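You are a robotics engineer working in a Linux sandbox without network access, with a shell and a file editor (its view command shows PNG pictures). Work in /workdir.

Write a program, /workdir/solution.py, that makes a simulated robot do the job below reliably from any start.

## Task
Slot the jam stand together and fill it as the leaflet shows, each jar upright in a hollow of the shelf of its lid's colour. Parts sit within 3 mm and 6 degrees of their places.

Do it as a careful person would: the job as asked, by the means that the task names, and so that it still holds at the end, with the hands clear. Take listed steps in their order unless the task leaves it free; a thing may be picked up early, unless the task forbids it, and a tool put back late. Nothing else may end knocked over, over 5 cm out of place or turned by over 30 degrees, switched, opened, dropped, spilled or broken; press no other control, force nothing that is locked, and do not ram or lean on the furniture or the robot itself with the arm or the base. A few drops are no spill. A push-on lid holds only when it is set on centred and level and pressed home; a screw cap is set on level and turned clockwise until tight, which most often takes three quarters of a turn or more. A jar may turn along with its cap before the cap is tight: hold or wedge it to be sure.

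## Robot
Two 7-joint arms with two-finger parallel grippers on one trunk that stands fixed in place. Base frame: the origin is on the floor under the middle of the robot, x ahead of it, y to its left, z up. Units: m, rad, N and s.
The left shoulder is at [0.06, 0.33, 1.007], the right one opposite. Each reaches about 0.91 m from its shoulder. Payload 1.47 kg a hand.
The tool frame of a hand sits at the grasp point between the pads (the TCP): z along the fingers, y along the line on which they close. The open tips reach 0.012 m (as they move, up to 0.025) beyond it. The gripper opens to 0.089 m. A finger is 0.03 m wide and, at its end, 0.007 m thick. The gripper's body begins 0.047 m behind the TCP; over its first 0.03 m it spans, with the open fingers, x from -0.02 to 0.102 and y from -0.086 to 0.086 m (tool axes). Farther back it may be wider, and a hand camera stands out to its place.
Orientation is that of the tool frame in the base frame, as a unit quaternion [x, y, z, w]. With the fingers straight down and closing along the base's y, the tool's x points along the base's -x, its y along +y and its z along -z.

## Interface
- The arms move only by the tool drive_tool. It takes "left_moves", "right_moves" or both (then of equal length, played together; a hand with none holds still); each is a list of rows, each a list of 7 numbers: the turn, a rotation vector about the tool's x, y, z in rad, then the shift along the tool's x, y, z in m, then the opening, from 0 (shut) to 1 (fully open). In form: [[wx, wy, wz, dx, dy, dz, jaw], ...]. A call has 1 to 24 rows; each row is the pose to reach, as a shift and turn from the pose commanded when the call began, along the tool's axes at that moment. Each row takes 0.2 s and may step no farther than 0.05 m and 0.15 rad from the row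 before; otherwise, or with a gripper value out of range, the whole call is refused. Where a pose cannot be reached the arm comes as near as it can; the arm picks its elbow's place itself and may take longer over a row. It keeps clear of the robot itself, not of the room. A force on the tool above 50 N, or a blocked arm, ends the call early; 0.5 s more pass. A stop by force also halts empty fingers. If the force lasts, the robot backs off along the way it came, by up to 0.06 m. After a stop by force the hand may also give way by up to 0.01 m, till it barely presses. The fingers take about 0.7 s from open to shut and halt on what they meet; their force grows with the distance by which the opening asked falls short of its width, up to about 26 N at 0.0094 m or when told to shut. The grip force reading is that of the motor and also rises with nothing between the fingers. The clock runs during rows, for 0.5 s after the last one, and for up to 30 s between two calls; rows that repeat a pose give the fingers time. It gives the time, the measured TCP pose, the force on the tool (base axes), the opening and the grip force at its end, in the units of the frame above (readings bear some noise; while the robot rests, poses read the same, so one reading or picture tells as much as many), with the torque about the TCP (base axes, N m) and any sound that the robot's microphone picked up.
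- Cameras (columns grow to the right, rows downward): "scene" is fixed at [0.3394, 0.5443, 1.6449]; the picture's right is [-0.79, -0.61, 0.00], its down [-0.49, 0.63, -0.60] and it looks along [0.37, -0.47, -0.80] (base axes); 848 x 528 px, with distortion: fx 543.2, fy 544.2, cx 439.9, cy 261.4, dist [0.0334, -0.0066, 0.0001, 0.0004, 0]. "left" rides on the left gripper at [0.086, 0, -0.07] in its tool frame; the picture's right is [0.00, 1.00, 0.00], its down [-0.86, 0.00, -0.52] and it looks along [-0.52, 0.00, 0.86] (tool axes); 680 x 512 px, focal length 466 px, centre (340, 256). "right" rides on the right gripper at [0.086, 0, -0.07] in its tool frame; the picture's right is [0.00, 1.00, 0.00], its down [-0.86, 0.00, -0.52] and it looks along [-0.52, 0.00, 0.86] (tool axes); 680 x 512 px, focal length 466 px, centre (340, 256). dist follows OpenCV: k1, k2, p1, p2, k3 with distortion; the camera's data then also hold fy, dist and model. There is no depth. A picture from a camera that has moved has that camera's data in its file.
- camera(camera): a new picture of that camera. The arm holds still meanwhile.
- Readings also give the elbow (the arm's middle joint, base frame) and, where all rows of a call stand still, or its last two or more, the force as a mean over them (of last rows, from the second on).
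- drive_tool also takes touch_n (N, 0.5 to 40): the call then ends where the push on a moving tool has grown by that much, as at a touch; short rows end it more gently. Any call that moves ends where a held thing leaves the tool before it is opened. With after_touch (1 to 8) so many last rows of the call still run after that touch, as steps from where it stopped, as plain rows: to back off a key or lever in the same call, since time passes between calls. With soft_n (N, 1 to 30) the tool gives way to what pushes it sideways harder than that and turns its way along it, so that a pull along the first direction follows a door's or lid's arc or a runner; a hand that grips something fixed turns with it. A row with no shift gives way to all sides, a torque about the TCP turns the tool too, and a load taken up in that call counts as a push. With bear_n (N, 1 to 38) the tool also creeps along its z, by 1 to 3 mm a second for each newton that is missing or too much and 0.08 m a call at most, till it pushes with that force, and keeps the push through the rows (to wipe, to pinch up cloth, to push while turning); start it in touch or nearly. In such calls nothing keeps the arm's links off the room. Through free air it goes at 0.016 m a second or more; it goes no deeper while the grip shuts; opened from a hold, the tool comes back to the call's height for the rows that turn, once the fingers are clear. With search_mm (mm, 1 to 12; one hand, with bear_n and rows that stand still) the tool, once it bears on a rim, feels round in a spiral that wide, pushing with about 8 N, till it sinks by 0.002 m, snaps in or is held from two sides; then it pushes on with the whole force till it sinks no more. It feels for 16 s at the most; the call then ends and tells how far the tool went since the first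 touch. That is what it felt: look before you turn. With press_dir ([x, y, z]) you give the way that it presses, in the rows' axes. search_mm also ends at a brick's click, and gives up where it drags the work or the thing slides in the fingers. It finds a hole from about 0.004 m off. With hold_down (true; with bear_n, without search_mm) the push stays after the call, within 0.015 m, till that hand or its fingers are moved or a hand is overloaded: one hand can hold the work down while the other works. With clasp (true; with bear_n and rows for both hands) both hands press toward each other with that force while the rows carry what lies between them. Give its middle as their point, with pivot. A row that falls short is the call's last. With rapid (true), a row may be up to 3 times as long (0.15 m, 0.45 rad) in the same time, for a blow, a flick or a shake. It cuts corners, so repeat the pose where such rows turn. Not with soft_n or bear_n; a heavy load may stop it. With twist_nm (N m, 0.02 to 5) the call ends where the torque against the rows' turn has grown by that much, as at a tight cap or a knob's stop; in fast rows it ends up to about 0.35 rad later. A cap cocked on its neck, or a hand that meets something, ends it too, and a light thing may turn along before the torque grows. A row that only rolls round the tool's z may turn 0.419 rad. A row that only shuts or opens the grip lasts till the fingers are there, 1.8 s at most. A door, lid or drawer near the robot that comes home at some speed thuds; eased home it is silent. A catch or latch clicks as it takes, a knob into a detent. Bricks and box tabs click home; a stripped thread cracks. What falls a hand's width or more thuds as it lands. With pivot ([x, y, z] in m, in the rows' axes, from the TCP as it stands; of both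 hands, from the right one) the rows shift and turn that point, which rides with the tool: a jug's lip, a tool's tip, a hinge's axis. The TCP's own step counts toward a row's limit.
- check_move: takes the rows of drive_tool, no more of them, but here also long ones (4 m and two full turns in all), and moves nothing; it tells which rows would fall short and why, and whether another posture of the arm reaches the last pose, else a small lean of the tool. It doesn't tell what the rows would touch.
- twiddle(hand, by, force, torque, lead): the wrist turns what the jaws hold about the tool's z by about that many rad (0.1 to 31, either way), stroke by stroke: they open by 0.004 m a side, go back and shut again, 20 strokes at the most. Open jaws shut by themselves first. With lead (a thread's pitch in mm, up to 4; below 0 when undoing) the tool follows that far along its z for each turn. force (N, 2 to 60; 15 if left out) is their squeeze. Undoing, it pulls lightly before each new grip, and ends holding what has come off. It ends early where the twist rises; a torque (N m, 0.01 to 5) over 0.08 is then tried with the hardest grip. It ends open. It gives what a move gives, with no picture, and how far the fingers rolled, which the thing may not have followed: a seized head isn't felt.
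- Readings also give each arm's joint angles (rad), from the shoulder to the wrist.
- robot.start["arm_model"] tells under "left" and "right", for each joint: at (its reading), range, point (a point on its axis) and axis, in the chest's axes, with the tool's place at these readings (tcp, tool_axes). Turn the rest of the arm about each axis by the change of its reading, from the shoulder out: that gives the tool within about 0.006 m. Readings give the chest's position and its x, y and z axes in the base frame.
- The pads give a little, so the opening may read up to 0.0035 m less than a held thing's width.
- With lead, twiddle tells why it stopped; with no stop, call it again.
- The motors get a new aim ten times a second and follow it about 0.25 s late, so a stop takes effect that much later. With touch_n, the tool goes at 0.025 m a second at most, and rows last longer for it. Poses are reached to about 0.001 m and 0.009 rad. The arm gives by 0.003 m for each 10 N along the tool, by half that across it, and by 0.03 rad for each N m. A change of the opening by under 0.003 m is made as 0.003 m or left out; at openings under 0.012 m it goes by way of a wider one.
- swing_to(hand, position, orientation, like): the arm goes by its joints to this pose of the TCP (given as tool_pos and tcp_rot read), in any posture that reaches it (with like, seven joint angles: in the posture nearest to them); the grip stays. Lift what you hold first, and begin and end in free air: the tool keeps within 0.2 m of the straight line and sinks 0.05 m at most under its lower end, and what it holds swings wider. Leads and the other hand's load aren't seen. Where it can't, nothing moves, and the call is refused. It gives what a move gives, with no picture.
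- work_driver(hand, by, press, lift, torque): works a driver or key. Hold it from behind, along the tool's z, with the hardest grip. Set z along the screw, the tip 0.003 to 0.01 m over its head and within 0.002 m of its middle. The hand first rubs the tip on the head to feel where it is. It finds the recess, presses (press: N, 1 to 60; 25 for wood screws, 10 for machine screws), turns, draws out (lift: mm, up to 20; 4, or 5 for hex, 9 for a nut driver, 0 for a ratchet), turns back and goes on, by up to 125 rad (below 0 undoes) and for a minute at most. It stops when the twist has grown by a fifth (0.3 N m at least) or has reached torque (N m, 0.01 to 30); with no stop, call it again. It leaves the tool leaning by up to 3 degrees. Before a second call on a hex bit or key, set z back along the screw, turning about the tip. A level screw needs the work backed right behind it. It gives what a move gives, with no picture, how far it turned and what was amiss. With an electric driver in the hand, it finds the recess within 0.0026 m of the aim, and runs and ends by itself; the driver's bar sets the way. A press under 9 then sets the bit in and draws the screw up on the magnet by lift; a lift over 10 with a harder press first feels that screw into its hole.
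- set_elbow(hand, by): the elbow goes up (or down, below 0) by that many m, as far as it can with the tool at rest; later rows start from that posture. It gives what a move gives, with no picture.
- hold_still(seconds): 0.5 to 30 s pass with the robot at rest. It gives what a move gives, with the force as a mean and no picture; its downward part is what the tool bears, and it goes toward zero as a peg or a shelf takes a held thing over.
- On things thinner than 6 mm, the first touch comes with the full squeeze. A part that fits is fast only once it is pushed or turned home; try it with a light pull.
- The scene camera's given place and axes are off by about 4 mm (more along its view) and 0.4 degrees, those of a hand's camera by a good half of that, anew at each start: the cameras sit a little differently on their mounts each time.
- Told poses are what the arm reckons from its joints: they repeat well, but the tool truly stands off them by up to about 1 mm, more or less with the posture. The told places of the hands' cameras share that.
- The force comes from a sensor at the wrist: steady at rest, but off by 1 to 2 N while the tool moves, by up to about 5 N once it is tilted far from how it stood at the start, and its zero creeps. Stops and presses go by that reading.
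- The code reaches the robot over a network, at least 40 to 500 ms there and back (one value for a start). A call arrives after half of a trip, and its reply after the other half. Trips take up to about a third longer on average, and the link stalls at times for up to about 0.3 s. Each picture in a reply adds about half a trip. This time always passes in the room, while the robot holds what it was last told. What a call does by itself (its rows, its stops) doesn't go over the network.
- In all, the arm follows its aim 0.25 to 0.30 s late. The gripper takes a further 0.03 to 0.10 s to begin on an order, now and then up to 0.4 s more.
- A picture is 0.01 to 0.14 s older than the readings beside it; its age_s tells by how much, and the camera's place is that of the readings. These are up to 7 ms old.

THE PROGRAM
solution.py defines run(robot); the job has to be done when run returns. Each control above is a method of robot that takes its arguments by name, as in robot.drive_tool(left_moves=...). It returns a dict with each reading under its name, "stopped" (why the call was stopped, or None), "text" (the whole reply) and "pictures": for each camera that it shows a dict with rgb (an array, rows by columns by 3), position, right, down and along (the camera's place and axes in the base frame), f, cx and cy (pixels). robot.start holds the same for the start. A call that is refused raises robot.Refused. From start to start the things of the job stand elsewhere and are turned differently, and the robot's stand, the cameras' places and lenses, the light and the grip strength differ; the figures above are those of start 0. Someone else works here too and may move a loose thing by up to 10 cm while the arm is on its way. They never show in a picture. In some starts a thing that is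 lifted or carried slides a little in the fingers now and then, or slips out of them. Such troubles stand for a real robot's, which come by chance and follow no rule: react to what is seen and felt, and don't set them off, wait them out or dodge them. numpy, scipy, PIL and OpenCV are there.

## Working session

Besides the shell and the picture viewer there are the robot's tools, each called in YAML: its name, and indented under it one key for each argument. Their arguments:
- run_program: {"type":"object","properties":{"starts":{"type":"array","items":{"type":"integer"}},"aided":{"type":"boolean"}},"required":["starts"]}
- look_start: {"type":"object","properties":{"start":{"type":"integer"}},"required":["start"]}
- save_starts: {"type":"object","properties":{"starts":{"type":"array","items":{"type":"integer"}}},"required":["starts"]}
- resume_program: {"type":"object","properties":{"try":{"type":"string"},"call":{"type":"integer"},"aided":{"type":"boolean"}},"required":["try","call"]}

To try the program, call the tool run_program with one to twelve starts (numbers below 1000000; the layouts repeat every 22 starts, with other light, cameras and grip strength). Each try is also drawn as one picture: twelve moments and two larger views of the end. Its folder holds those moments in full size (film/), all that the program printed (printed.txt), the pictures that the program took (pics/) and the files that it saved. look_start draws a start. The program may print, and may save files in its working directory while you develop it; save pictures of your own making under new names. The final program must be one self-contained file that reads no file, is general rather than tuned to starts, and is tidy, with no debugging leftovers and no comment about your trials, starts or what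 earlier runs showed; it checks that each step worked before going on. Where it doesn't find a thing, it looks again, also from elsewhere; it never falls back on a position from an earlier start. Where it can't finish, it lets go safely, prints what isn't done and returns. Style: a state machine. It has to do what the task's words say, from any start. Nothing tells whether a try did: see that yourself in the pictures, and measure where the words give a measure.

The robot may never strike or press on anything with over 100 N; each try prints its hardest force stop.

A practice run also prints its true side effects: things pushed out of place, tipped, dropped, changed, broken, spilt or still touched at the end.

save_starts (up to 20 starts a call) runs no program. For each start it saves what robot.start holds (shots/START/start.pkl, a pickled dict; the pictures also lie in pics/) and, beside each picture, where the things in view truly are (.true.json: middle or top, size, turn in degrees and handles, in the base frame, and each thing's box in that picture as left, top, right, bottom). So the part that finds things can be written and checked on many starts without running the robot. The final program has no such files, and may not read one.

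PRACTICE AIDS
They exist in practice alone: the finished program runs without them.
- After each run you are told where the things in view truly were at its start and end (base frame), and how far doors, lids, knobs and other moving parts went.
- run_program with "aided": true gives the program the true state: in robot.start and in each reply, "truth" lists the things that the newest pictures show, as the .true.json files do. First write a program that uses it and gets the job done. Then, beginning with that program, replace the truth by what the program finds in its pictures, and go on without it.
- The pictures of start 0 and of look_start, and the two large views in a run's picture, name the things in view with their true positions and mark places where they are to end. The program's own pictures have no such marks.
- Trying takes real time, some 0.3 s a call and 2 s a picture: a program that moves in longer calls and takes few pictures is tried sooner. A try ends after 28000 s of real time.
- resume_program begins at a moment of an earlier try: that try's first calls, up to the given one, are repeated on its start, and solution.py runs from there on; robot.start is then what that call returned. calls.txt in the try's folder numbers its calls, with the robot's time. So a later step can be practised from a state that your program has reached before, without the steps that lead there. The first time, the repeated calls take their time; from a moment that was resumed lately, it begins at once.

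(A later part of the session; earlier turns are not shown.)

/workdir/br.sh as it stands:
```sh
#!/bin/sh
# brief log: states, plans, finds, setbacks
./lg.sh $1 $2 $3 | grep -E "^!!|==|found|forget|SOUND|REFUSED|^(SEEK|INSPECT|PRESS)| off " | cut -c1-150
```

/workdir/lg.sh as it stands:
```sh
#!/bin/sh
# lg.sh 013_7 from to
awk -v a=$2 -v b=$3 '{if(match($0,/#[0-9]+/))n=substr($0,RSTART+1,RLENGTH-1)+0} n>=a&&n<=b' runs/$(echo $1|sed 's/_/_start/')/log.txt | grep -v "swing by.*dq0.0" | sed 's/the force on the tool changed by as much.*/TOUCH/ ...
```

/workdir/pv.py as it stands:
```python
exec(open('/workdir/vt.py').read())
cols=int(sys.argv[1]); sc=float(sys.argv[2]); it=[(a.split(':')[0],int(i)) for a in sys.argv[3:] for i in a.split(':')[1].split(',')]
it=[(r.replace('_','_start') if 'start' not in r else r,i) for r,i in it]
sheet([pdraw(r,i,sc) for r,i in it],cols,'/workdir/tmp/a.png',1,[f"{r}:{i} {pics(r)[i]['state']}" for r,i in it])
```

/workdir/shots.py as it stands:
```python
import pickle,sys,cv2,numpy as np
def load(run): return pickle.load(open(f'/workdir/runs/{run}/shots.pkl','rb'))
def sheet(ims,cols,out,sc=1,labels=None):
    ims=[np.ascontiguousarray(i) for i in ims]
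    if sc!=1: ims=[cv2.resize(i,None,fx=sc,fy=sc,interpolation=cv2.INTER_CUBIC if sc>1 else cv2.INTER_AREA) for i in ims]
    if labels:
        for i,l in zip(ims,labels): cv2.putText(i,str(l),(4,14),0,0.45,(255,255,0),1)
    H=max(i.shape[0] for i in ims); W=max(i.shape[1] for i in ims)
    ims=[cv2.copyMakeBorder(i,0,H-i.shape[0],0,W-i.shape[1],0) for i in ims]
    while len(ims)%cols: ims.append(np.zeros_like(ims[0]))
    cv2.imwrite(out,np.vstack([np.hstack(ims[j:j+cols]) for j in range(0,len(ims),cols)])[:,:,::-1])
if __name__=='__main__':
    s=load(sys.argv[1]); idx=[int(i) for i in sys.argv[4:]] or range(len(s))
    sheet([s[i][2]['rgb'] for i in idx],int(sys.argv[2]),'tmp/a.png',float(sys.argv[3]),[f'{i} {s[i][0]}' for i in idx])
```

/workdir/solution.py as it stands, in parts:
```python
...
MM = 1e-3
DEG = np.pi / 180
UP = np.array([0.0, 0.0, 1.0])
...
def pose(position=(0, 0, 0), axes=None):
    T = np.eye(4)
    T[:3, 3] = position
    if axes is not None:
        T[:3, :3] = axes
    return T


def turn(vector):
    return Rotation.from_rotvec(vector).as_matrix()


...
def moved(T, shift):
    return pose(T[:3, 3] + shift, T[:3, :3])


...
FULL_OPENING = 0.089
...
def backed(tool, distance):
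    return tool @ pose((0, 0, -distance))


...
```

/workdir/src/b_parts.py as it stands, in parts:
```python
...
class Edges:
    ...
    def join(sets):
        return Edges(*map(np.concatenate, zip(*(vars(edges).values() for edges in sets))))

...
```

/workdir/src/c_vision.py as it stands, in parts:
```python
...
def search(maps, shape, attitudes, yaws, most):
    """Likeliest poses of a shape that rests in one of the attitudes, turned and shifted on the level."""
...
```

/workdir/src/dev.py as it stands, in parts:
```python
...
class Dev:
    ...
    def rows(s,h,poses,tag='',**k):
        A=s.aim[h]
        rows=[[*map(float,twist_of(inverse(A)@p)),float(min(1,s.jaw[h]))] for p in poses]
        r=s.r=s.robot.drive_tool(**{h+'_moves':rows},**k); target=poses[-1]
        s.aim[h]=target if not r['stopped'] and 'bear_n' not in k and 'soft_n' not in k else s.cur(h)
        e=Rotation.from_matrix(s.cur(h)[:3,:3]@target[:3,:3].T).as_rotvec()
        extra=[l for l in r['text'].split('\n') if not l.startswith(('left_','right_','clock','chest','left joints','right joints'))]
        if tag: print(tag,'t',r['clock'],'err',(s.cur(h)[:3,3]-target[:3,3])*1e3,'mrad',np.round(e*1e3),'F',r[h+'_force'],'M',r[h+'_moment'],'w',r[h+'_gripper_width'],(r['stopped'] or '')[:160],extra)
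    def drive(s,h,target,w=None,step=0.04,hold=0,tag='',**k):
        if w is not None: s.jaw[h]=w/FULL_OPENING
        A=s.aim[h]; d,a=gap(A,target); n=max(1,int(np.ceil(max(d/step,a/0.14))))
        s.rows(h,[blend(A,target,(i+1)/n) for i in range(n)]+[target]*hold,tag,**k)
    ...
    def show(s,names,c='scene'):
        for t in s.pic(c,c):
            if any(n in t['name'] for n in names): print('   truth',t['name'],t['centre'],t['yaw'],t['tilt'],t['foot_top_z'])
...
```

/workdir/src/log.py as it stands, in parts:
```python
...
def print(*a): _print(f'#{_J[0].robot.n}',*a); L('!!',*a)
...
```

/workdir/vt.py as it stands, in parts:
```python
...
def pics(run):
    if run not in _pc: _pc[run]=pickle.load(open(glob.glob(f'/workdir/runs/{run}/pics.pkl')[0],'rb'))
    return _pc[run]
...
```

```bash
cd /workdir; cat res.sh; cat src/dev.py; sed -n 1,110p src/b_parts.py
```

```text
#!/bin/sh
# res.sh 017_13 151 [STOP_AFTER [DROPS]] : dev build that resumes the world state logged at that call
./build.sh dev $3 $4
python3 - $1 $2 <<'P' >> solution.py
import pickle,sys
S=pickle.load(open(f"/workdir/runs/{sys.argv[1].replace('_','_start',1)}/plans.pkl",'rb'))
print('RESUME=',repr([s for s in S if s['n']==int(sys.argv[2])][-1]))
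P

import pickle
np.set_printoptions(precision=1,suppress=True,linewidth=170)
class Dev:
    def __init__(s,robot):
        s.robot=robot; st=s.r=robot.start; s.shots=[]
        s.kin={h:Kinematics(st['arm_model'][h],np.array(st['chest position'])) for h in ('left','right')} if 'arm_model' in st else None
        s.jaw={h:st[h+'_gripper_width']/FULL_OPENING for h in ('left','right')}
        s.aim={h:s.cur(h) for h in ('left','right')}
        s.T={}
        for t in st.get('truth',[]): s.T.setdefault(t['name'],[]).append(t)
    def cur(s,h): return pose(s.r[h+'_tool_pos'],Rotation.from_quat(s.r[h+'_tcp_rot']).as_matrix())
    def rows(s,h,poses,tag='',**k):
        A=s.aim[h]
        rows=[[*map(float,twist_of(inverse(A)@p)),float(min(1,s.jaw[h]))] for p in poses]
        r=s.r=s.robot.drive_tool(**{h+'_moves':rows},**k); target=poses[-1]
        s.aim[h]=target if not r['stopped'] and 'bear_n' not in k and 'soft_n' not in k else s.cur(h)
        e=Rotation.from_matrix(s.cur(h)[:3,:3]@target[:3,:3].T).as_rotvec()
        extra=[l for l in r['text'].split('\n') if not l.startswith(('left_','right_','clock','chest','left joints','right joints'))]
        if tag: print(tag,'t',r['clock'],'err',(s.cur(h)[:3,3]-target[:3,3])*1e3,'mrad',np.round(e*1e3),'F',r[h+'_force'],'M',r[h+'_moment'],'w',r[h+'_gripper_width'],(r['stopped'] or '')[:160],extra)
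    def drive(s,h,target,w=None,step=0.04,hold=0,tag='',**k):
        if w is not None: s.jaw[h]=w/FULL_OPENING
        A=s.aim[h]; d,a=gap(A,target); n=max(1,int(np.ceil(max(d/step,a/0.14))))
        s.rows(h,[blend(A,target,(i+1)/n) for i in range(n)]+[target]*hold,tag,**k)
    def swing(s,h,target):
        b=s.kin[h].best(target)
        s.r=s.robot.swing_to(hand=h,position=target[:3,3].tolist(),orientation=Rotation.from_matrix(target[:3,:3]).as_quat().tolist(),like=b[1].tolist()); s.aim[h]=target
    def pic(s,c,tag):
        r=s.robot.camera(camera=c); s.shots.append((tag,{k:v for k,v in s.r.items() if k!='pictures'},dict(r['pictures'][c]),r.get('truth'))); return r.get('truth')
    def show(s,names,c='scene'):
        for t in s.pic(c,c):
            if any(n in t['name'] for n in names): print('   truth',t['name'],t['centre'],t['yaw'],t['tilt'],t['foot_top_z'])
    def save(s): pickle.dump(s.shots,open('shots.pkl','wb'))
def P(t,dz): return level(*t['centre'][:2],t['centre'][2]+dz,t['yaw']*DEG)


# ---------------------------------------------------------------- the kit's shapes

@dataclass
class Edges:
    """Points on edges, each with its direction, its two faces' normals and widths, and a tone.

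    The tone is +1 where the first face is the brighter one, -1 where it is the darker, else 0.
    """
    point: np.ndarray
    along: np.ndarray
    normals: np.ndarray
    widths: np.ndarray
    tone: np.ndarray

    @staticmethod
    def line(a, b, normals, widths, tone=0, step=3.0):
        """From a to b in millimetres, with the first face on the left as seen from outside."""
        a, b = np.array(a, float), np.array(b, float)
        length = np.linalg.norm(b - a)
        n = max(1, int(length / step))
        points = a + np.outer((np.arange(n) + 0.5) / n, b - a)
        return Edges(points * MM, np.tile((b - a) / length, (n, 1)), np.tile(np.array(normals, float), (n, 1, 1)),
                     np.tile(np.array(widths) * MM, (n, 1)), np.full(n, tone))

    @staticmethod
    def join(sets):
        return Edges(*map(np.concatenate, zip(*(vars(edges).values() for edges in sets))))

    def only(self, keep):
        return Edges(*(value[keep] for value in vars(self).values()))

    def at(self, T):
        R = T[:3, :3]
        return Edges(apply(T, self.point), self.along @ R.T, self.normals @ R.T, self.widths, self.tone)


def rectangle(x, y, width, depth, cut=0.0):
    """Corners, anticlockwise; `cut` bevels them."""
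    a, b = width / 2, depth / 2
    half = [(a, cut - b), (a, b - cut), (a - cut, b), (cut - a, b)] if cut else [(a, -b), (a, b)]
    return np.vstack([half, -np.array(half)]) + (x, y)


def polygon(x, y, radius, sides):
    angles = np.arange(sides) * 2 * np.pi / sides
    return np.c_[x + radius * np.cos(angles), y + radius * np.sin(angles)]


def marking(corners, tone, step=3.0):
    """Outline of a hole (tone -1) or a label (tone +1) in a top face at z = 0."""
    return Edges.join(Edges.line((*a, 0), (*b, 0), (UP, UP), (1e3, 1e3), tone, step)
                      for a, b in zip(corners, np.roll(corners, -1, 0)))


def prism(corners, z0, z1, step=3.0, rounded=False):
    """Outer edges of an extruded outline; with `rounded`, all but those of its bevelled corners."""
    run = np.roll(corners, -1, 0) - corners
    length = np.linalg.norm(run, axis=1)
    wall = np.c_[run[:, 1], -run[:, 0], 0 * length] / length[:, None]
    lines = []
    for k, a in enumerate(corners):
        b = a + run[k]
        if not rounded or length[k] > 20:
            lines += [Edges.line((*a, z1), (*b, z1), (UP, wall[k]), (50, z1 - z0), 0, step),
                      Edges.line((*b, z0), (*a, z0), (-UP, wall[k]), (50, z1 - z0), 0, step)]
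        if not rounded and np.cross(wall[k - 1], wall[k])[2] > 0:
            lines.append(Edges.line((*a, z0), (*a, z1), wall[[k - 1, k]], length[[k - 1, k]], 0, step / 2))
    return Edges.join(lines)


def loft(rings):
    """Outline of a softly edged body through rings (corners, z) from the bottom up; it has no creases."""
    rings = np.array([np.c_[corners, np.full(len(corners), z)] for corners, z in rings])
    run = np.roll(rings, -1, 1) - rings
    walls = np.cross(run[1:], np.diff(rings, axis=0))
    cap = np.broadcast_to(UP, rings[:1].shape)
    faces = np.concatenate([-cap, walls / np.linalg.norm(walls, axis=2, keepdims=True), cap])
    return Edges.join(Edges.line(rings[i, k], rings[i, k] + run[i, k], faces[[i + 1, i], k], (0.01, 0.01))
                      for i, k in np.ndindex(rings.shape[:2]))


@dataclass(eq=False)
class Shape:
    edges: Edges
    boxes: Boxes
    convex: bool = False
    glossy: bool = False    # a wall that shows as a narrow strip mirrors what lies behind it


SLOT_X = 96
STEP_Y = {"purple": 61, "orange": 0, "red": -61}
STEP_Z = {"purple": 92.3, "orange": 64.3, "red": 36.3}
HOLLOW_X = (-58, 0, 58)
TAB, STEM, CROWN = 12, 10.7, 2.5
SHELF_THICKNESS, HOLLOW_DEPTH, JAR_HEIGHT = 10, 6, 42
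SHELF_UNDERSIDE = pose(-SHELF_THICKNESS * MM * UP, turn((np.pi, 0, 0)))


def foot_shape():
    """Origin in the middle of the top face, y toward the back."""
    slots = [marking(rectangle(x, y, 10.4, depth), -1)
             for x in (-SLOT_X, SLOT_X) for y, depth in ((45, 61.4), (-60, 31.4))]
    body = prism(rectangle(0, 0, 230, 210, 8), -17.5, 0, step=6, rounded=True)
    return Shape(Edges.join([body, *slots, marking(rectangle(0, -94.2, 100.4, 16.2), 1, 4)]),
                 Boxes.of([(-115, 115, -105, 105, -20, 0)]))


def side_shape():
```

```bash
cd /workdir && cat > tmp/x183.py <<'E'
def run(robot):
    d=Dev(robot); h='right'; d.jaw[h]=0.0215/FULL_OPENING
    A=d.aim[h]
    for k in (2,4,6,9,12,16,20):
        d.rows(h,[moved(A,k*MM*UP)]*3,f'up{k}')
    d.show(['side','purple jar sh'],'right')
    for k in (10,4,0):
        d.rows(h,[moved(A,k*MM*UP)]*3,f'down{k}')
    d.show(['side','purple jar sh'],'right')
    for k in (3,6,9,12,20):
        d.rows(h,[backed(A,k*MM)]*3,f'axis{k}')
    d.show(['side','purple jar sh'],'right')
E
cat src/[a-d]_*.py src/dev.py tmp/x183.py > solution.py
```

```text
(no output)
```

resume_program:
  try: "051_start183"
  call: 156
  aided: true

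```text
start 183: the program ran to its end; ended at 335 s after 18 calls; force stops 0; side effects: rack shelf apricot is still touched; picture: runs/052_start183/film.png
truly, at the start (base frame, m): slate foot middle [0.609, 0.018, 0.76], turned -78.0 degrees; stepped side middle [0.563, 0.256, 0.815], turned -88.0 degrees; stepped side middle [0.565, 0.211, 0.815], turned -88.0 degrees; red jar shelf middle [0.556, 0.423, 0.768], turned 2.0 degrees; red jam jar middle [0.572, -0.167, 0.776], turned -77.0 degrees; red jam jar middle [0.652, -0.267, 0.776], turned -117.0 degrees; red jam jar middle [0.691, -0.198, 0.776], turned -157.0 degrees; orange jar shelf middle [0.553, 0.511, 0.768], turned 2.0 degrees; orange jam jar middle [0.586, -0.223, 0.776], turned -37.0 degrees; orange jam jar middle [0.625, -0.155, 0.776], turned -77.0 degrees; orange jam jar middle [0.704, -0.255, 0.776], turned -117.0 degrees; purple jar shelf middle [0.56, 0.336, 0.768], turned 2.0 degrees; purple jam jar middle [0.599, -0.28, 0.776], turned 3.0 degrees; purple jam jar middle [0.638, -0.211, 0.776], turned -37.0 degrees; purple jam jar middle [0.678, -0.142, 0.776], turned -77.0 degrees; rimmed jar board middle [0.638, -0.211, 0.756], turned -77.0 degrees
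truly, at the end (base frame, m): slate foot middle [0.609, 0.018, 0.76], turned -78.0 degrees; stepped side middle [0.59, 0.112, 0.817], turned -78.0 degrees; stepped side middle [0.625, -0.077, 0.828], turned -79.0 degrees; red jar shelf middle [0.556, 0.423, 0.768], turned 2.0 degrees; red jam jar middle [0.572, -0.167, 0.776], turned -77.0 degrees; red jam jar middle [0.652, -0.267, 0.776], turned -117.0 degrees; red jam jar middle [0.691, -0.198, 0.776], turned -157.0 degrees; orange jar shelf middle [0.588, 0.014, 0.866], turned 104.0 degrees; orange jam jar middle [0.586, -0.223, 0.776], turned -37.0 degrees; orange jam jar middle [0.625, -0.155, 0.776], turned -77.0 degrees; orange jam jar middle [0.704, -0.255, 0.776], turned -117.0 degrees; purple jar shelf middle [0.666, 0.03, 0.876], turned -80.0 degrees; purple jam jar middle [0.599, -0.28, 0.776], turned 3.0 degrees; purple jam jar middle [0.638, -0.211, 0.776], turned -37.0 degrees; purple jam jar middle [0.678, -0.142, 0.776], turned -77.0 degrees; rimmed jar board middle [0.638, -0.211, 0.756], turned -77.0 degrees
up2 t 316.9 err [ 0.8 -0.4 -1.1] mrad [5. 5. 1.] F [-1.0, 0.5, -3.3] M [0.06, -0.03, -0.05] w 0.0312  []
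up4 t 318.1 err [ 0.2  0.2 -0.4] mrad [3. 2. 3.] F [0.2, 0.5, -2.9] M [0.05, -0.05, 0.02] w 0.0312  []
up6 t 319.3 err [ 0.3  0.1 -0.8] mrad [5. 5. 1.] F [-0.2, 0.4, -3.8] M [0.08, -0.01, -0.02] w 0.0312  []
up9 t 320.6 err [ 0.3  0.2 -1.3] mrad [5. 5. 1.] F [-0.2, 0.4, -3.6] M [0.07, -0.02, -0.02] w 0.0312  []
up12 t 321.8 err [ 0.5 -0.4  0.6] mrad [3. 4. 3.] F [-0.4, 0.5, -2.4] M [0.02, 0.0, 0.0] w 0.0312  []
up16 t 323.0 err [ 0.  -0.2  0.1] mrad [3. 4. 3.] F [-0.6, 0.9, -2.6] M [0.01, -0.01, 0.0] w 0.0312  []
up20 t 324.2 err [ 0.1 -0.1  0.5] mrad [3. 4. 3.] F [-0.6, 0.9, -2.6] M [-0.01, -0.02, -0.02] w 0.0312  []
   truth stepped side [0.589, 0.115, 0.817] -78.0 3 [0.758, 0.875]
   truth stepped side [0.628, -0.077, 0.836] -75.0 4 [0.774, 0.897]
   truth purple jar shelf [0.668, 0.035, 0.876] -78.0 5 [0.861, 0.891]
down10 t 325.6 err [0.5 0.  2.2] mrad [-4. -1. -1.] F [-1.0, 0.2, 2.3] M [-0.29, -0.13, -0.08] w 0.0312  []
down4 t 327.1 err [ 0.5  0.5 -0.5] mrad [1. 4. 1.] F [0.5, 0.7, -2.4] M [-0.01, -0.08, 0.03] w 0.0312  []
down0 t 328.4 err [ 0.5 -0.6  0.6] mrad [-0. -0.  2.] F [0.9, 0.8, 0.4] M [-0.1, -0.14, 0.06] w 0.0312  []
   truth stepped side [0.59, 0.112, 0.817] -78.0 0 [0.758, 0.875]
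   truth stepped side [0.629, -0.076, 0.817] -79.0 0 [0.758, 0.876]
   truth purple jar shelf [0.67, 0.031, 0.867] -78.0 0 [0.862, 0.873]
axis3 t 329.8 err [ 0.1 -0.3 -0.7] mrad [3. 4. 1.] F [-0.4, 0.5, -3.1] M [0.06, -0.02, -0.02] w 0.0312  []
axis6 t 331.0 err [ 0.4  0.4 -0.6] mrad [ 6.  5. -1.] F [-0.6, 0.3, -3.8] M [0.08, 0.02, -0.06] w 0.0312  []
axis9 t 332.2 err [ 0.4  0.1 -0.2] mrad [ 6.  5. -1.] F [-0.6, 0.2, -3.9] M [0.12, 0.01, -0.03] w 0.0312  []
axis12 t 333.5 err [ 0.5  0.4 -0.3] mrad [5. 3. 3.] F [0.2, 0.9, -3.1] M [0.06, -0.03, 0.01] w 0.0312  []
axis20 t 334.7 err [ 0.9 -0.1 -0.2] mrad [2. 2. 0.] F [-0.3, 0.5, -1.1] M [-0.07, -0.09, -0.02] w 0.0312  []
   truth stepped side [0.59, 0.112, 0.817] -78.0 0 [0.758, 0.875]
   truth stepped side [0.625, -0.077, 0.828] -79.0 4 [0.764, 0.892]
   truth purple jar shelf [0.666, 0.03, 0.876] -80.0 5 [0.861, 0.89]
```

```bash
cd /workdir && cat > tmp/cling.py <<'E'
import re,glob,numpy as np
rows=[]
for f in sorted(glob.glob('runs/0*_start*/log.txt')):
    L=open(f).read().split('\n'); cur=None
    for i,l in enumerate(L):
        if l.startswith('  =='): cur=l
        if l.startswith('GRASP') and cur:
            seg=[]
            for m in L[i+1:]:
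                if not m.startswith(' '): break
                seg.append(m)
            mv=[m for m in seg if ' F[' in m]
            k=[j for j,m in enumerate(seg) if ' pic ' in m]
            if not k: continue
            after=[m for m in seg[k[0]:] if ' F[' in m]
            before=[m for m in L[max(0,i-6):i] if ' F[' in m]
            if not after or not before: continue
            F=lambda m: np.array(list(map(float,re.search(r' F\[([^\]]*)\]',m).group(1).split())))
            kind=re.search(r'(side|shelf|jar)',cur).group(1); z=float(re.search(r'from\[([^\]]*)\]',cur).group(1).split()[2])
            rows.append((f[5:-8],kind,z,(F(after[0])-F(before[-1]))[2],l.split()[1]))
for kind,z0 in (('side',768),('shelf',773),('jar',797)):
    r=[x for x in rows if x[1]==kind]; n=np.array([x[3] for x in r if abs(x[2]-z0)<2.5])
    print(kind,len(n),np.percentile(n,[0,1,10,50,90,99,100]).round(1))
    print('  fallen:',' '.join(f'{x[0].replace("_start","_")}{x[4]}:z{x[2]:.0f}:{x[3]:.1f}' for x in r if abs(x[2]-z0)>=2.5 and (kind!='jar' or x[3]<-1.3)))
E
python3 tmp/cling.py
```

```text
side 337 [-1.8 -1.7 -1.3 -1.  -0.7 -0.4  0.6]
  fallen: 016_10#71:z774:-0.9 016_10#250:z775:-1.4 016_10#429:z775:-0.9 016_13#59:z781:-1.4 016_14#66:z757:-1.4 016_14#121:z782:-1.1 016_17#62:z782:-1.1 016_17#114:z782:1.8 016_21#62:z782:-1.4 016_21#136:z782:-0.9 017_0#66:z782:-1.0 024_13#9:z774:-0.8 040_128#153:z778:-1.4 042_132#180:z780:-0.7 048_175#222:z778:-1.4 049_166#85:z771:0.9 051_156#98:z782:-0.9 051_183#258:z783:-2.9 051_183#325:z774:-0.8
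shelf 437 [-1.7 -1.4 -1.  -0.8 -0.5 -0.2  0.1]
  fallen: 014_11#244:z826:1.2 015_12#229:z776:-0.7 017_14#125:z778:-1.2 017_14#186:z779:-0.6 017_17#167:z769:-0.5 020_13#11:z801:-0.8 023_13#11:z801:-0.9 025_27#159:z781:-0.3 026_30#277:z879:-0.7 027_38#150:z781:-1.1 027_46#197:z829:-0.7 028_61#170:z780:-0.5 028_67#117:z780:-0.9 029_67#7:z780:-0.6 036_88#195:z782:-0.7 048_154#358:z779:-0.6 048_164#151:z783:-0.7 048_166#308:z779:-0.9 048_175#280:z760:-0.8 048_175#342:z777:-0.3 051_177#208:z825:-0.7 051_183#153:z853:-2.0
jar 979 [-1.6 -1.3 -1.1 -0.8 -0.5 -0.2  0. ]
  fallen: 051_159#694:z774:-1.5
```

```bash
cd /workdir && cat > tmp/x183.py <<'E'
def run(robot):
    d=Dev(robot); h='right'; d.jaw[h]=0.0215/FULL_OPENING
    A=d.aim[h]
    d.rows(h,[moved(A,4*MM*UP)]*2,'up4')
    for k,a in ((4,8),(4,-8),(5,0),(7,12),(7,-12),(8,0),(20,0)):
        T=moved(A,k*MM*UP)@pose(axes=turn((0,a*DEG,0)))
        d.drive(h,T,hold=1,step=.005,tag=f'up{k} roll{a} z{np.round(T[:3,2],2)}')
        if a==0: d.show(['side'],'right')
E
cat src/[a-d]_*.py src/dev.py tmp/x183.py > solution.py
```

```text
(no output)
```

resume_program:
  try: "051_start183"
  call: 156
  aided: true

```text
start 183: the program ran to its end; ended at 326 s after 11 calls; force stops 0; side effects: rack shelf apricot is still touched; picture: runs/053_start183/film.png
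truly, at the start (base frame, m): slate foot middle [0.609, 0.018, 0.76], turned -78.0 degrees; stepped side middle [0.563, 0.256, 0.815], turned -88.0 degrees; stepped side middle [0.565, 0.211, 0.815], turned -88.0 degrees; red jar shelf middle [0.556, 0.423, 0.768], turned 2.0 degrees; red jam jar middle [0.572, -0.167, 0.776], turned -77.0 degrees; red jam jar middle [0.652, -0.267, 0.776], turned -117.0 degrees; red jam jar middle [0.691, -0.198, 0.776], turned -157.0 degrees; orange jar shelf middle [0.553, 0.511, 0.768], turned 2.0 degrees; orange jam jar middle [0.586, -0.223, 0.776], turned -37.0 degrees; orange jam jar middle [0.625, -0.155, 0.776], turned -77.0 degrees; orange jam jar middle [0.704, -0.255, 0.776], turned -117.0 degrees; purple jar shelf middle [0.56, 0.336, 0.768], turned 2.0 degrees; purple jam jar middle [0.599, -0.28, 0.776], turned 3.0 degrees; purple jam jar middle [0.638, -0.211, 0.776], turned -37.0 degrees; purple jam jar middle [0.678, -0.142, 0.776], turned -77.0 degrees; rimmed jar board middle [0.638, -0.211, 0.756], turned -77.0 degrees
truly, at the end (base frame, m): slate foot middle [0.609, 0.018, 0.76], turned -78.0 degrees; stepped side middle [0.59, 0.112, 0.817], turned -79.0 degrees; stepped side middle [0.629, -0.076, 0.817], turned -78.0 degrees; red jar shelf middle [0.556, 0.423, 0.768], turned 2.0 degrees; red jam jar middle [0.572, -0.167, 0.776], turned -77.0 degrees; red jam jar middle [0.652, -0.267, 0.776], turned -117.0 degrees; red jam jar middle [0.691, -0.198, 0.776], turned -157.0 degrees; orange jar shelf middle [0.596, 0.015, 0.868], turned 104.0 degrees; orange jam jar middle [0.586, -0.223, 0.776], turned -37.0 degrees; orange jam jar middle [0.625, -0.155, 0.776], turned -77.0 degrees; orange jam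 jar middle [0.704, -0.255, 0.776], turned -117.0 degrees; purple jar shelf middle [0.669, 0.03, 0.867], turned -79.0 degrees; purple jam jar middle [0.599, -0.28, 0.776], turned 3.0 degrees; purple jam jar middle [0.638, -0.211, 0.776], turned -37.0 degrees; purple jam jar middle [0.678, -0.142, 0.776], turned -77.0 degrees; rimmed jar board middle [0.638, -0.211, 0.756], turned -77.0 degrees
up4 t 316.7 err [ 1.  -0.4 -1.1] mrad [5. 5. 1.] F [-0.4, 0.3, -3.5] M [0.07, -0.02, -0.02] w 0.0312  []
up4 roll8 z[ 0.5  0.1 -0.8] t 317.7 err [ 0.7 -0.3  1.1] mrad [-3.  2. -1.] F [-2.1, 0.1, 1.2] M [-0.21, -0.05, -0.14] w 0.0312  []
up4 roll-8 z[ 0.3  0.1 -1. ] t 319.0 err [ 0.6 -0.1 -0.2] mrad [3. 2. 0.] F [-0.3, 0.4, -1.1] M [-0.08, -0.09, -0.01] w 0.0312  []
up5 roll0 z[ 0.4  0.1 -0.9] t 320.0 err [ 0.5 -0.3  0.2] mrad [3. 2. 3.] F [-0.3, 0.7, -0.9] M [-0.1, -0.08, -0.03] w 0.0312  []
   truth stepped side [0.59, 0.112, 0.817] -79.0 0 [0.758, 0.875]
   truth stepped side [0.629, -0.076, 0.817] -78.0 1 [0.758, 0.875]
up7 roll12 z[ 0.6  0.1 -0.8] t 321.4 err [ 0.3 -0.2 -0.2] mrad [0. 2. 2.] F [-0.4, 0.6, -0.9] M [-0.08, -0.09, -0.04] w 0.0312  []
up7 roll-12 z[ 0.2  0.  -1. ] t 322.8 err [ 0.6 -0.3 -0.4] mrad [0. 3. 5.] F [-0.3, 0.4, -1.0] M [-0.08, -0.07, 0.0] w 0.0312  []
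up8 roll0 z[ 0.4  0.1 -0.9] t 324.1 err [ 0.5 -0.3  0.2] mrad [-2.  4. -0.] F [-0.4, 0.5, -1.2] M [-0.08, -0.11, -0.01] w 0.0312  []
   truth stepped side [0.59, 0.112, 0.817] -79.0 0 [0.758, 0.875]
   truth stepped side [0.629, -0.076, 0.817] -78.0 1 [0.758, 0.875]
up20 roll0 z[ 0.4  0.1 -0.9] t 325.6 err [ 0.7 -0.2  0.3] mrad [-3.  4.  2.] F [-0.2, 0.5, -1.0] M [-0.08, -0.08, -0.02] w 0.0312  []
   truth stepped side [0.59, 0.112, 0.817] -79.0 0 [0.758, 0.875]
   truth stepped side [0.629, -0.076, 0.817] -78.0 1 [0.758, 0.875]
```

```bash
cd /workdir; ./br.sh 051_156 270 510 | head -50; ./lg.sh 051_156 283 320 | cut -c1-140 | grep -v "fit \(shelf\|side\)" | head -70
```

```text
  #273 SOUND ['heard: thud']
!! CARRY: the part left the fingers
     forget purple jar [386.7 -219.3 983.9]
SEEK #275 t529
SEEK #287 t554
     found purple jar at[470.8 -218.6 749.5] z[5.4 21.5 -97.5]
  == purple jar right cost 4.0 lean 180 at[-0.0 -0.0 -50.9] w38 from[470.9 -218.8 749.5] to[451.7 -37.9 1153.7] PASS lean 20 at[-4.1 -0.0 -0.8]
!! APPROACH: the purple jar is not where it was
     forget purple jar [470.9 -218.8 749.5]
SEEK #302 t643
     found purple jar at[303.6 -331.7 832.7] z[5.4 -4.1 99.8]
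  == purple jar left cost 0.4 lean 20 at[-4.1 -0.0 -0.8] w38 from[303.6 -331.7 832.7] to[464.4 -54.9 908.4] 
!! APPROACH: the purple jar is not where it was
     forget purple jar [303.6 -331.7 832.7]
SEEK #320 t699
SEEK #329 t718
SEEK #339 t766
SEEK #349 t819
SEEK #359 t868
  == purple jar left cost 1.7 lean 10 at[-2.1 -0.0 -0.3] w38 from[291.0 -370.0 797.3] to[465.0 -54.9 908.2] 
  off ja[0.7 0.1 0.1]
SEEK #396 t992
SEEK #405 t1013
SEEK #415 t1061
SEEK #425 t1112
     found purple jar at[467.2 -214.2 749.9] z[-4.7 34.8 -93.7]
  == purple jar right cost 4.0 lean 160 at[6.1 -0.0 -49.8] w38 from[467.4 -214.4 750.0] to[456.6 -38.4 1159.3] PASS lean 20 at[-4.1 -0.0 -0.8]
!! APPROACH: the purple jar is not where it was
     forget purple jar [467.4 -214.4 750.0]
SEEK #441 t1193
SEEK #451 t1210
SEEK #459 t1254
SEEK #468 t1302
SEEK #477 t1349
SEEK #487 t1400
SEEK #495 t1450
!! Not done: still to be put in: purple jar, orange jar, orange jar, orange jar, red jar, red jar, red jar
!! t 1536.3 MB 503
  #283 pic 67 right
  #284 t548 r n4  at[366.6 -205.1 1100.2] err[0.4 -0.5 0.2] F[0.0 0.1 -0.9] w88.9  
  #285 t551 r swing by[-54.9 98.2 0.2] dq1.7 off0.2 
  #286 t554 r n9  at[311.6 -107.9 1000.5] err[-0.5 -0.4 -0.3] F[-0.1 -0.4 0.0] w88.9  [0.8 -0.6 0.3 2.6 -0.6 1.1 0.9]
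  #287 pic 68 right
     fit stand n1204 s0.93 d[0.4 -0.5 1.5 0.0 0.0 0.8]
     fit stand n563 s0.96 d[-0.2 0.1 2.1 -0.3 -0.5 0.7]
     fit stand n722 s0.92 d[-0.5 0.1 3.5 -0.7 -0.9 0.5]
     fit jar n414 s0.93 d[2.8 1.0 0.0 0.7 0.9 0.2]
     fit jar n408 s0.93 d[1.0 1.6 0.0 -0.2 0.1 0.3]
     fit jar n428 s0.92 d[4.2 0.6 -0.0 -0.1 0.1 0.2]
     fit jar n400 s0.89 d[2.2 2.2 -0.0 -0.1 0.1 0.3]
     fit jar n301 s0.86 d[2.7 5.4 -0.0 -0.1 0.2 0.3]
     fit jar n248 s0.79 d[-3.4 0.6 -0.0 1.0 0.8 0.7]
     fit jar n329 s0.86 d[2.8 -0.5 0.0 2.6 2.4 0.7]
     fit stand n1511 s0.93 d[0.2 0.1 0.3 -0.1 0.0 -0.1]
     fit stand n925 s0.95 d[-0.3 -0.1 -0.2 -0.0 0.0 0.1]
     fit stand n1190 s0.90 d[-0.6 0.1 -0.4 -0.0 0.0 -0.0]
     fit jar n400 s0.88 d[0.2 -0.0 -0.0 0.0 -0.0 -0.0]
     fit jar n414 s0.94 d[-0.5 0.7 0.0 -0.0 -0.0 -0.0]
     fit jar n408 s0.93 d[-0.0 0.7 0.0 0.0 -0.0 -0.0]
     fit jar n248 s0.79 d[-1.5 -0.2 -0.0 -0.0 -0.0 -0.0]
     fit jar n428 s0.91 d[-0.4 0.4 -0.0 0.0 -0.0 0.0]
     fit jar n301 s0.84 d[0.7 0.0 0.0 0.0 -0.0 -0.1]
     fit jar n329 s0.86 d[0.1 1.3 -0.0 -0.0 -0.0 -0.0]
SEEK #287 t554
  #289 t591 r n29  at[358.2 -496.2 1002.2] err[-0.0 -0.1 -0.3] F[-0.3 -0.1 -0.5] w88.9  [0.5 -1.4 -1.1 2.6 -0.6 1.1 0.2]
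  #290 pic 69 right
  #291 t594 r n11  at[381.1 -398.6 992.2] err[0.0 0.3 0.0] F[-0.4 0.2 -0.1] w88.9  [0.5 -1.1 -0.7 2.8 -0.7 1.0 0.5]
  #292 pic 70 right
  #293 t596 r n4  at[380.4 -398.6 1099.7] err[-0.7 0.3 -0.3] F[-0.1 -0.2 -0.2] w88.9  
  #294 t598 r swing by[-59.4 154.6 0.8] dq1.3 off0.3 
  #295 t601 r n10  at[320.9 -244.5 992.3] err[-0.2 -0.2 -0.4] F[0.0 -0.2 -0.4] w88.9  [1.9 -1.1 -0.6 2.8 -1.2 2.0 1.6]
  #296 pic 71 right
     fit stand n852 s0.92 d[0.0 -0.5 -1.2 0.5 0.2 0.1]
     fit stand n240 s0.90 d[-0.1 -0.2 -1.1 -0.3 0.1 0.1]
     fit stand n516 s0.95 d[-0.4 -0.0 1.3 -0.4 -0.8 0.1]
     found purple jar at[470.8 -218.6 749.5] z[5.4 21.5 -97.5]
     fit jar n359 s0.92 d[2.2 0.2 -0.0 0.1 -0.0 -0.1]
     fit jar n413 s0.92 d[-1.9 0.5 0.0 0.0 -0.1 -0.2]
     fit jar n415 s0.95 d[-3.2 -0.2 -0.0 -0.0 -0.1 -0.1]
     fit jar n401 s0.90 d[4.0 -1.3 -0.0 -0.0 -0.1 -0.1]
     fit jar n354 s0.90 d[-1.8 -0.4 -0.0 0.0 -0.0 -0.2]
     fit jar n399 s0.95 d[-2.7 0.8 -0.0 0.1 -0.1 -0.0]
     fit jar n418 s0.92 d[-1.3 0.1 -0.0 0.0 -0.1 0.0]
     fit jar n236 s0.69 d[-4.0 0.6 -0.3 0.0 0.1 -0.0]
     fit stand n452 s0.93 d[0.1 -0.3 0.0 -0.0 0.2 -0.1]
     fit stand n454 s0.97 d[0.1 0.0 0.3 0.0 -0.1 0.0]
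     fit stand n434 s0.94 d[0.1 0.0 -0.1 -0.0 -0.0 -0.1]
     fit jar n359 s0.92 d[1.4 0.3 -0.0 0.0 0.0 -0.0]
     fit jar n401 s0.90 d[1.6 0.3 -0.0 -0.0 -0.0 -0.0]
     fit jar n418 s0.92 d[-0.5 -0.3 -0.0 -0.0 -0.0 -0.0]
     fit jar n415 s0.95 d[-0.1 -0.3 -0.0 0.0 0.0 0.0]
     fit jar n399 s0.95 d[-0.5 0.1 0.0 0.0 -0.0 -0.0]
     fit jar n412 s0.92 d[0.4 -0.1 0.0 0.0 0.0 -0.0]
     fit jar n353 s0.90 d[-0.2 -0.3 0.0 -0.0 0.0 -0.0]
     fit jar n237 s0.70 d[-3.6 0.3 -0.2 0.0 0.1 -0.1]
PLAN #296 t601
  == purple jar right cost 4.0 lean 180 at[-0.0 -0.0 -50.9] w38 from[470.9 -218.8 749.5] to[451.7 -37.9 1153.7] PASS lean 20 at[-4.1 -0.0 -0
APPROACH #296 t601
  #298 t639 r n30  at[547.7 -229.3 909.1] err[-0.7 0.1 -0.1] F[-0.5 0.0 0.2] w47.5  [1.9 -1.0 -1.5 2.1 -0.9 1.2 2.6]
  #300 pic 72 right
     fit jar n79 s0.51 d[0.4 -0.1 -1.4 0.3 -0.5 0.1]
!! APPROACH: the purple jar is not where it was
RECOVER #300 t640
  #301 t641 r n2  at[547.9 -229.8 909.4] err[-0.5 -0.4 0.2] F[0.0 -0.1 0.1] w47.5  
  #302 t643 r n3  at[548.1 -230.0 989.0] err[-0.3 -0.6 -0.2] F[0.0 0.3 -0.4] w47.5  
     forget purple jar [470.9 -218.8 749.5]
SEEK #302 t643
  #304 t650 r n29  at[432.8 -356.8 995.5] err[-0.2 0.0 0.1] F[-0.2 -0.4 -0.1] w88.9  [1.0 -1.7 -1.2 2.6 -1.0 1.1 0.4]
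```

```bash
cd /workdir && python3 - <<'E'
exec(open('/workdir/vt.py').read())
P=pics('051_start156')
for i in (66,72,76,80):
    print(i,P[i]['n'],P[i]['state'],[(x['centre'],x['yaw'],x['tilt']) for x in P[i]['truth'] if x['name']=='purple jam jar'])
E
python3 pv.py 4 0.55 051_156:66,67,68,69,70,71,72,73,74,75,76,77
```

```text
66 281 seek [([0.292, -0.37, 0.776], -9.0, 0), ([0.47, -0.225, 0.771], -97.0, 180), ([0.457, 0.002, 0.887], -96.0, 0)]
72 300 approach [([0.292, -0.37, 0.776], -9.0, 0), ([0.47, -0.225, 0.771], -97.0, 180), ([0.457, 0.002, 0.887], -96.0, 0)]
76 318 approach [([0.292, -0.37, 0.776], -9.0, 0), ([0.47, -0.225, 0.771], -97.0, 180), ([0.457, 0.002, 0.887], -96.0, 0)]
80 335 seek [([0.292, -0.37, 0.776], -9.0, 0), ([0.47, -0.225, 0.771], -97.0, 180), ([0.457, 0.002, 0.887], -96.0, 0)]
```

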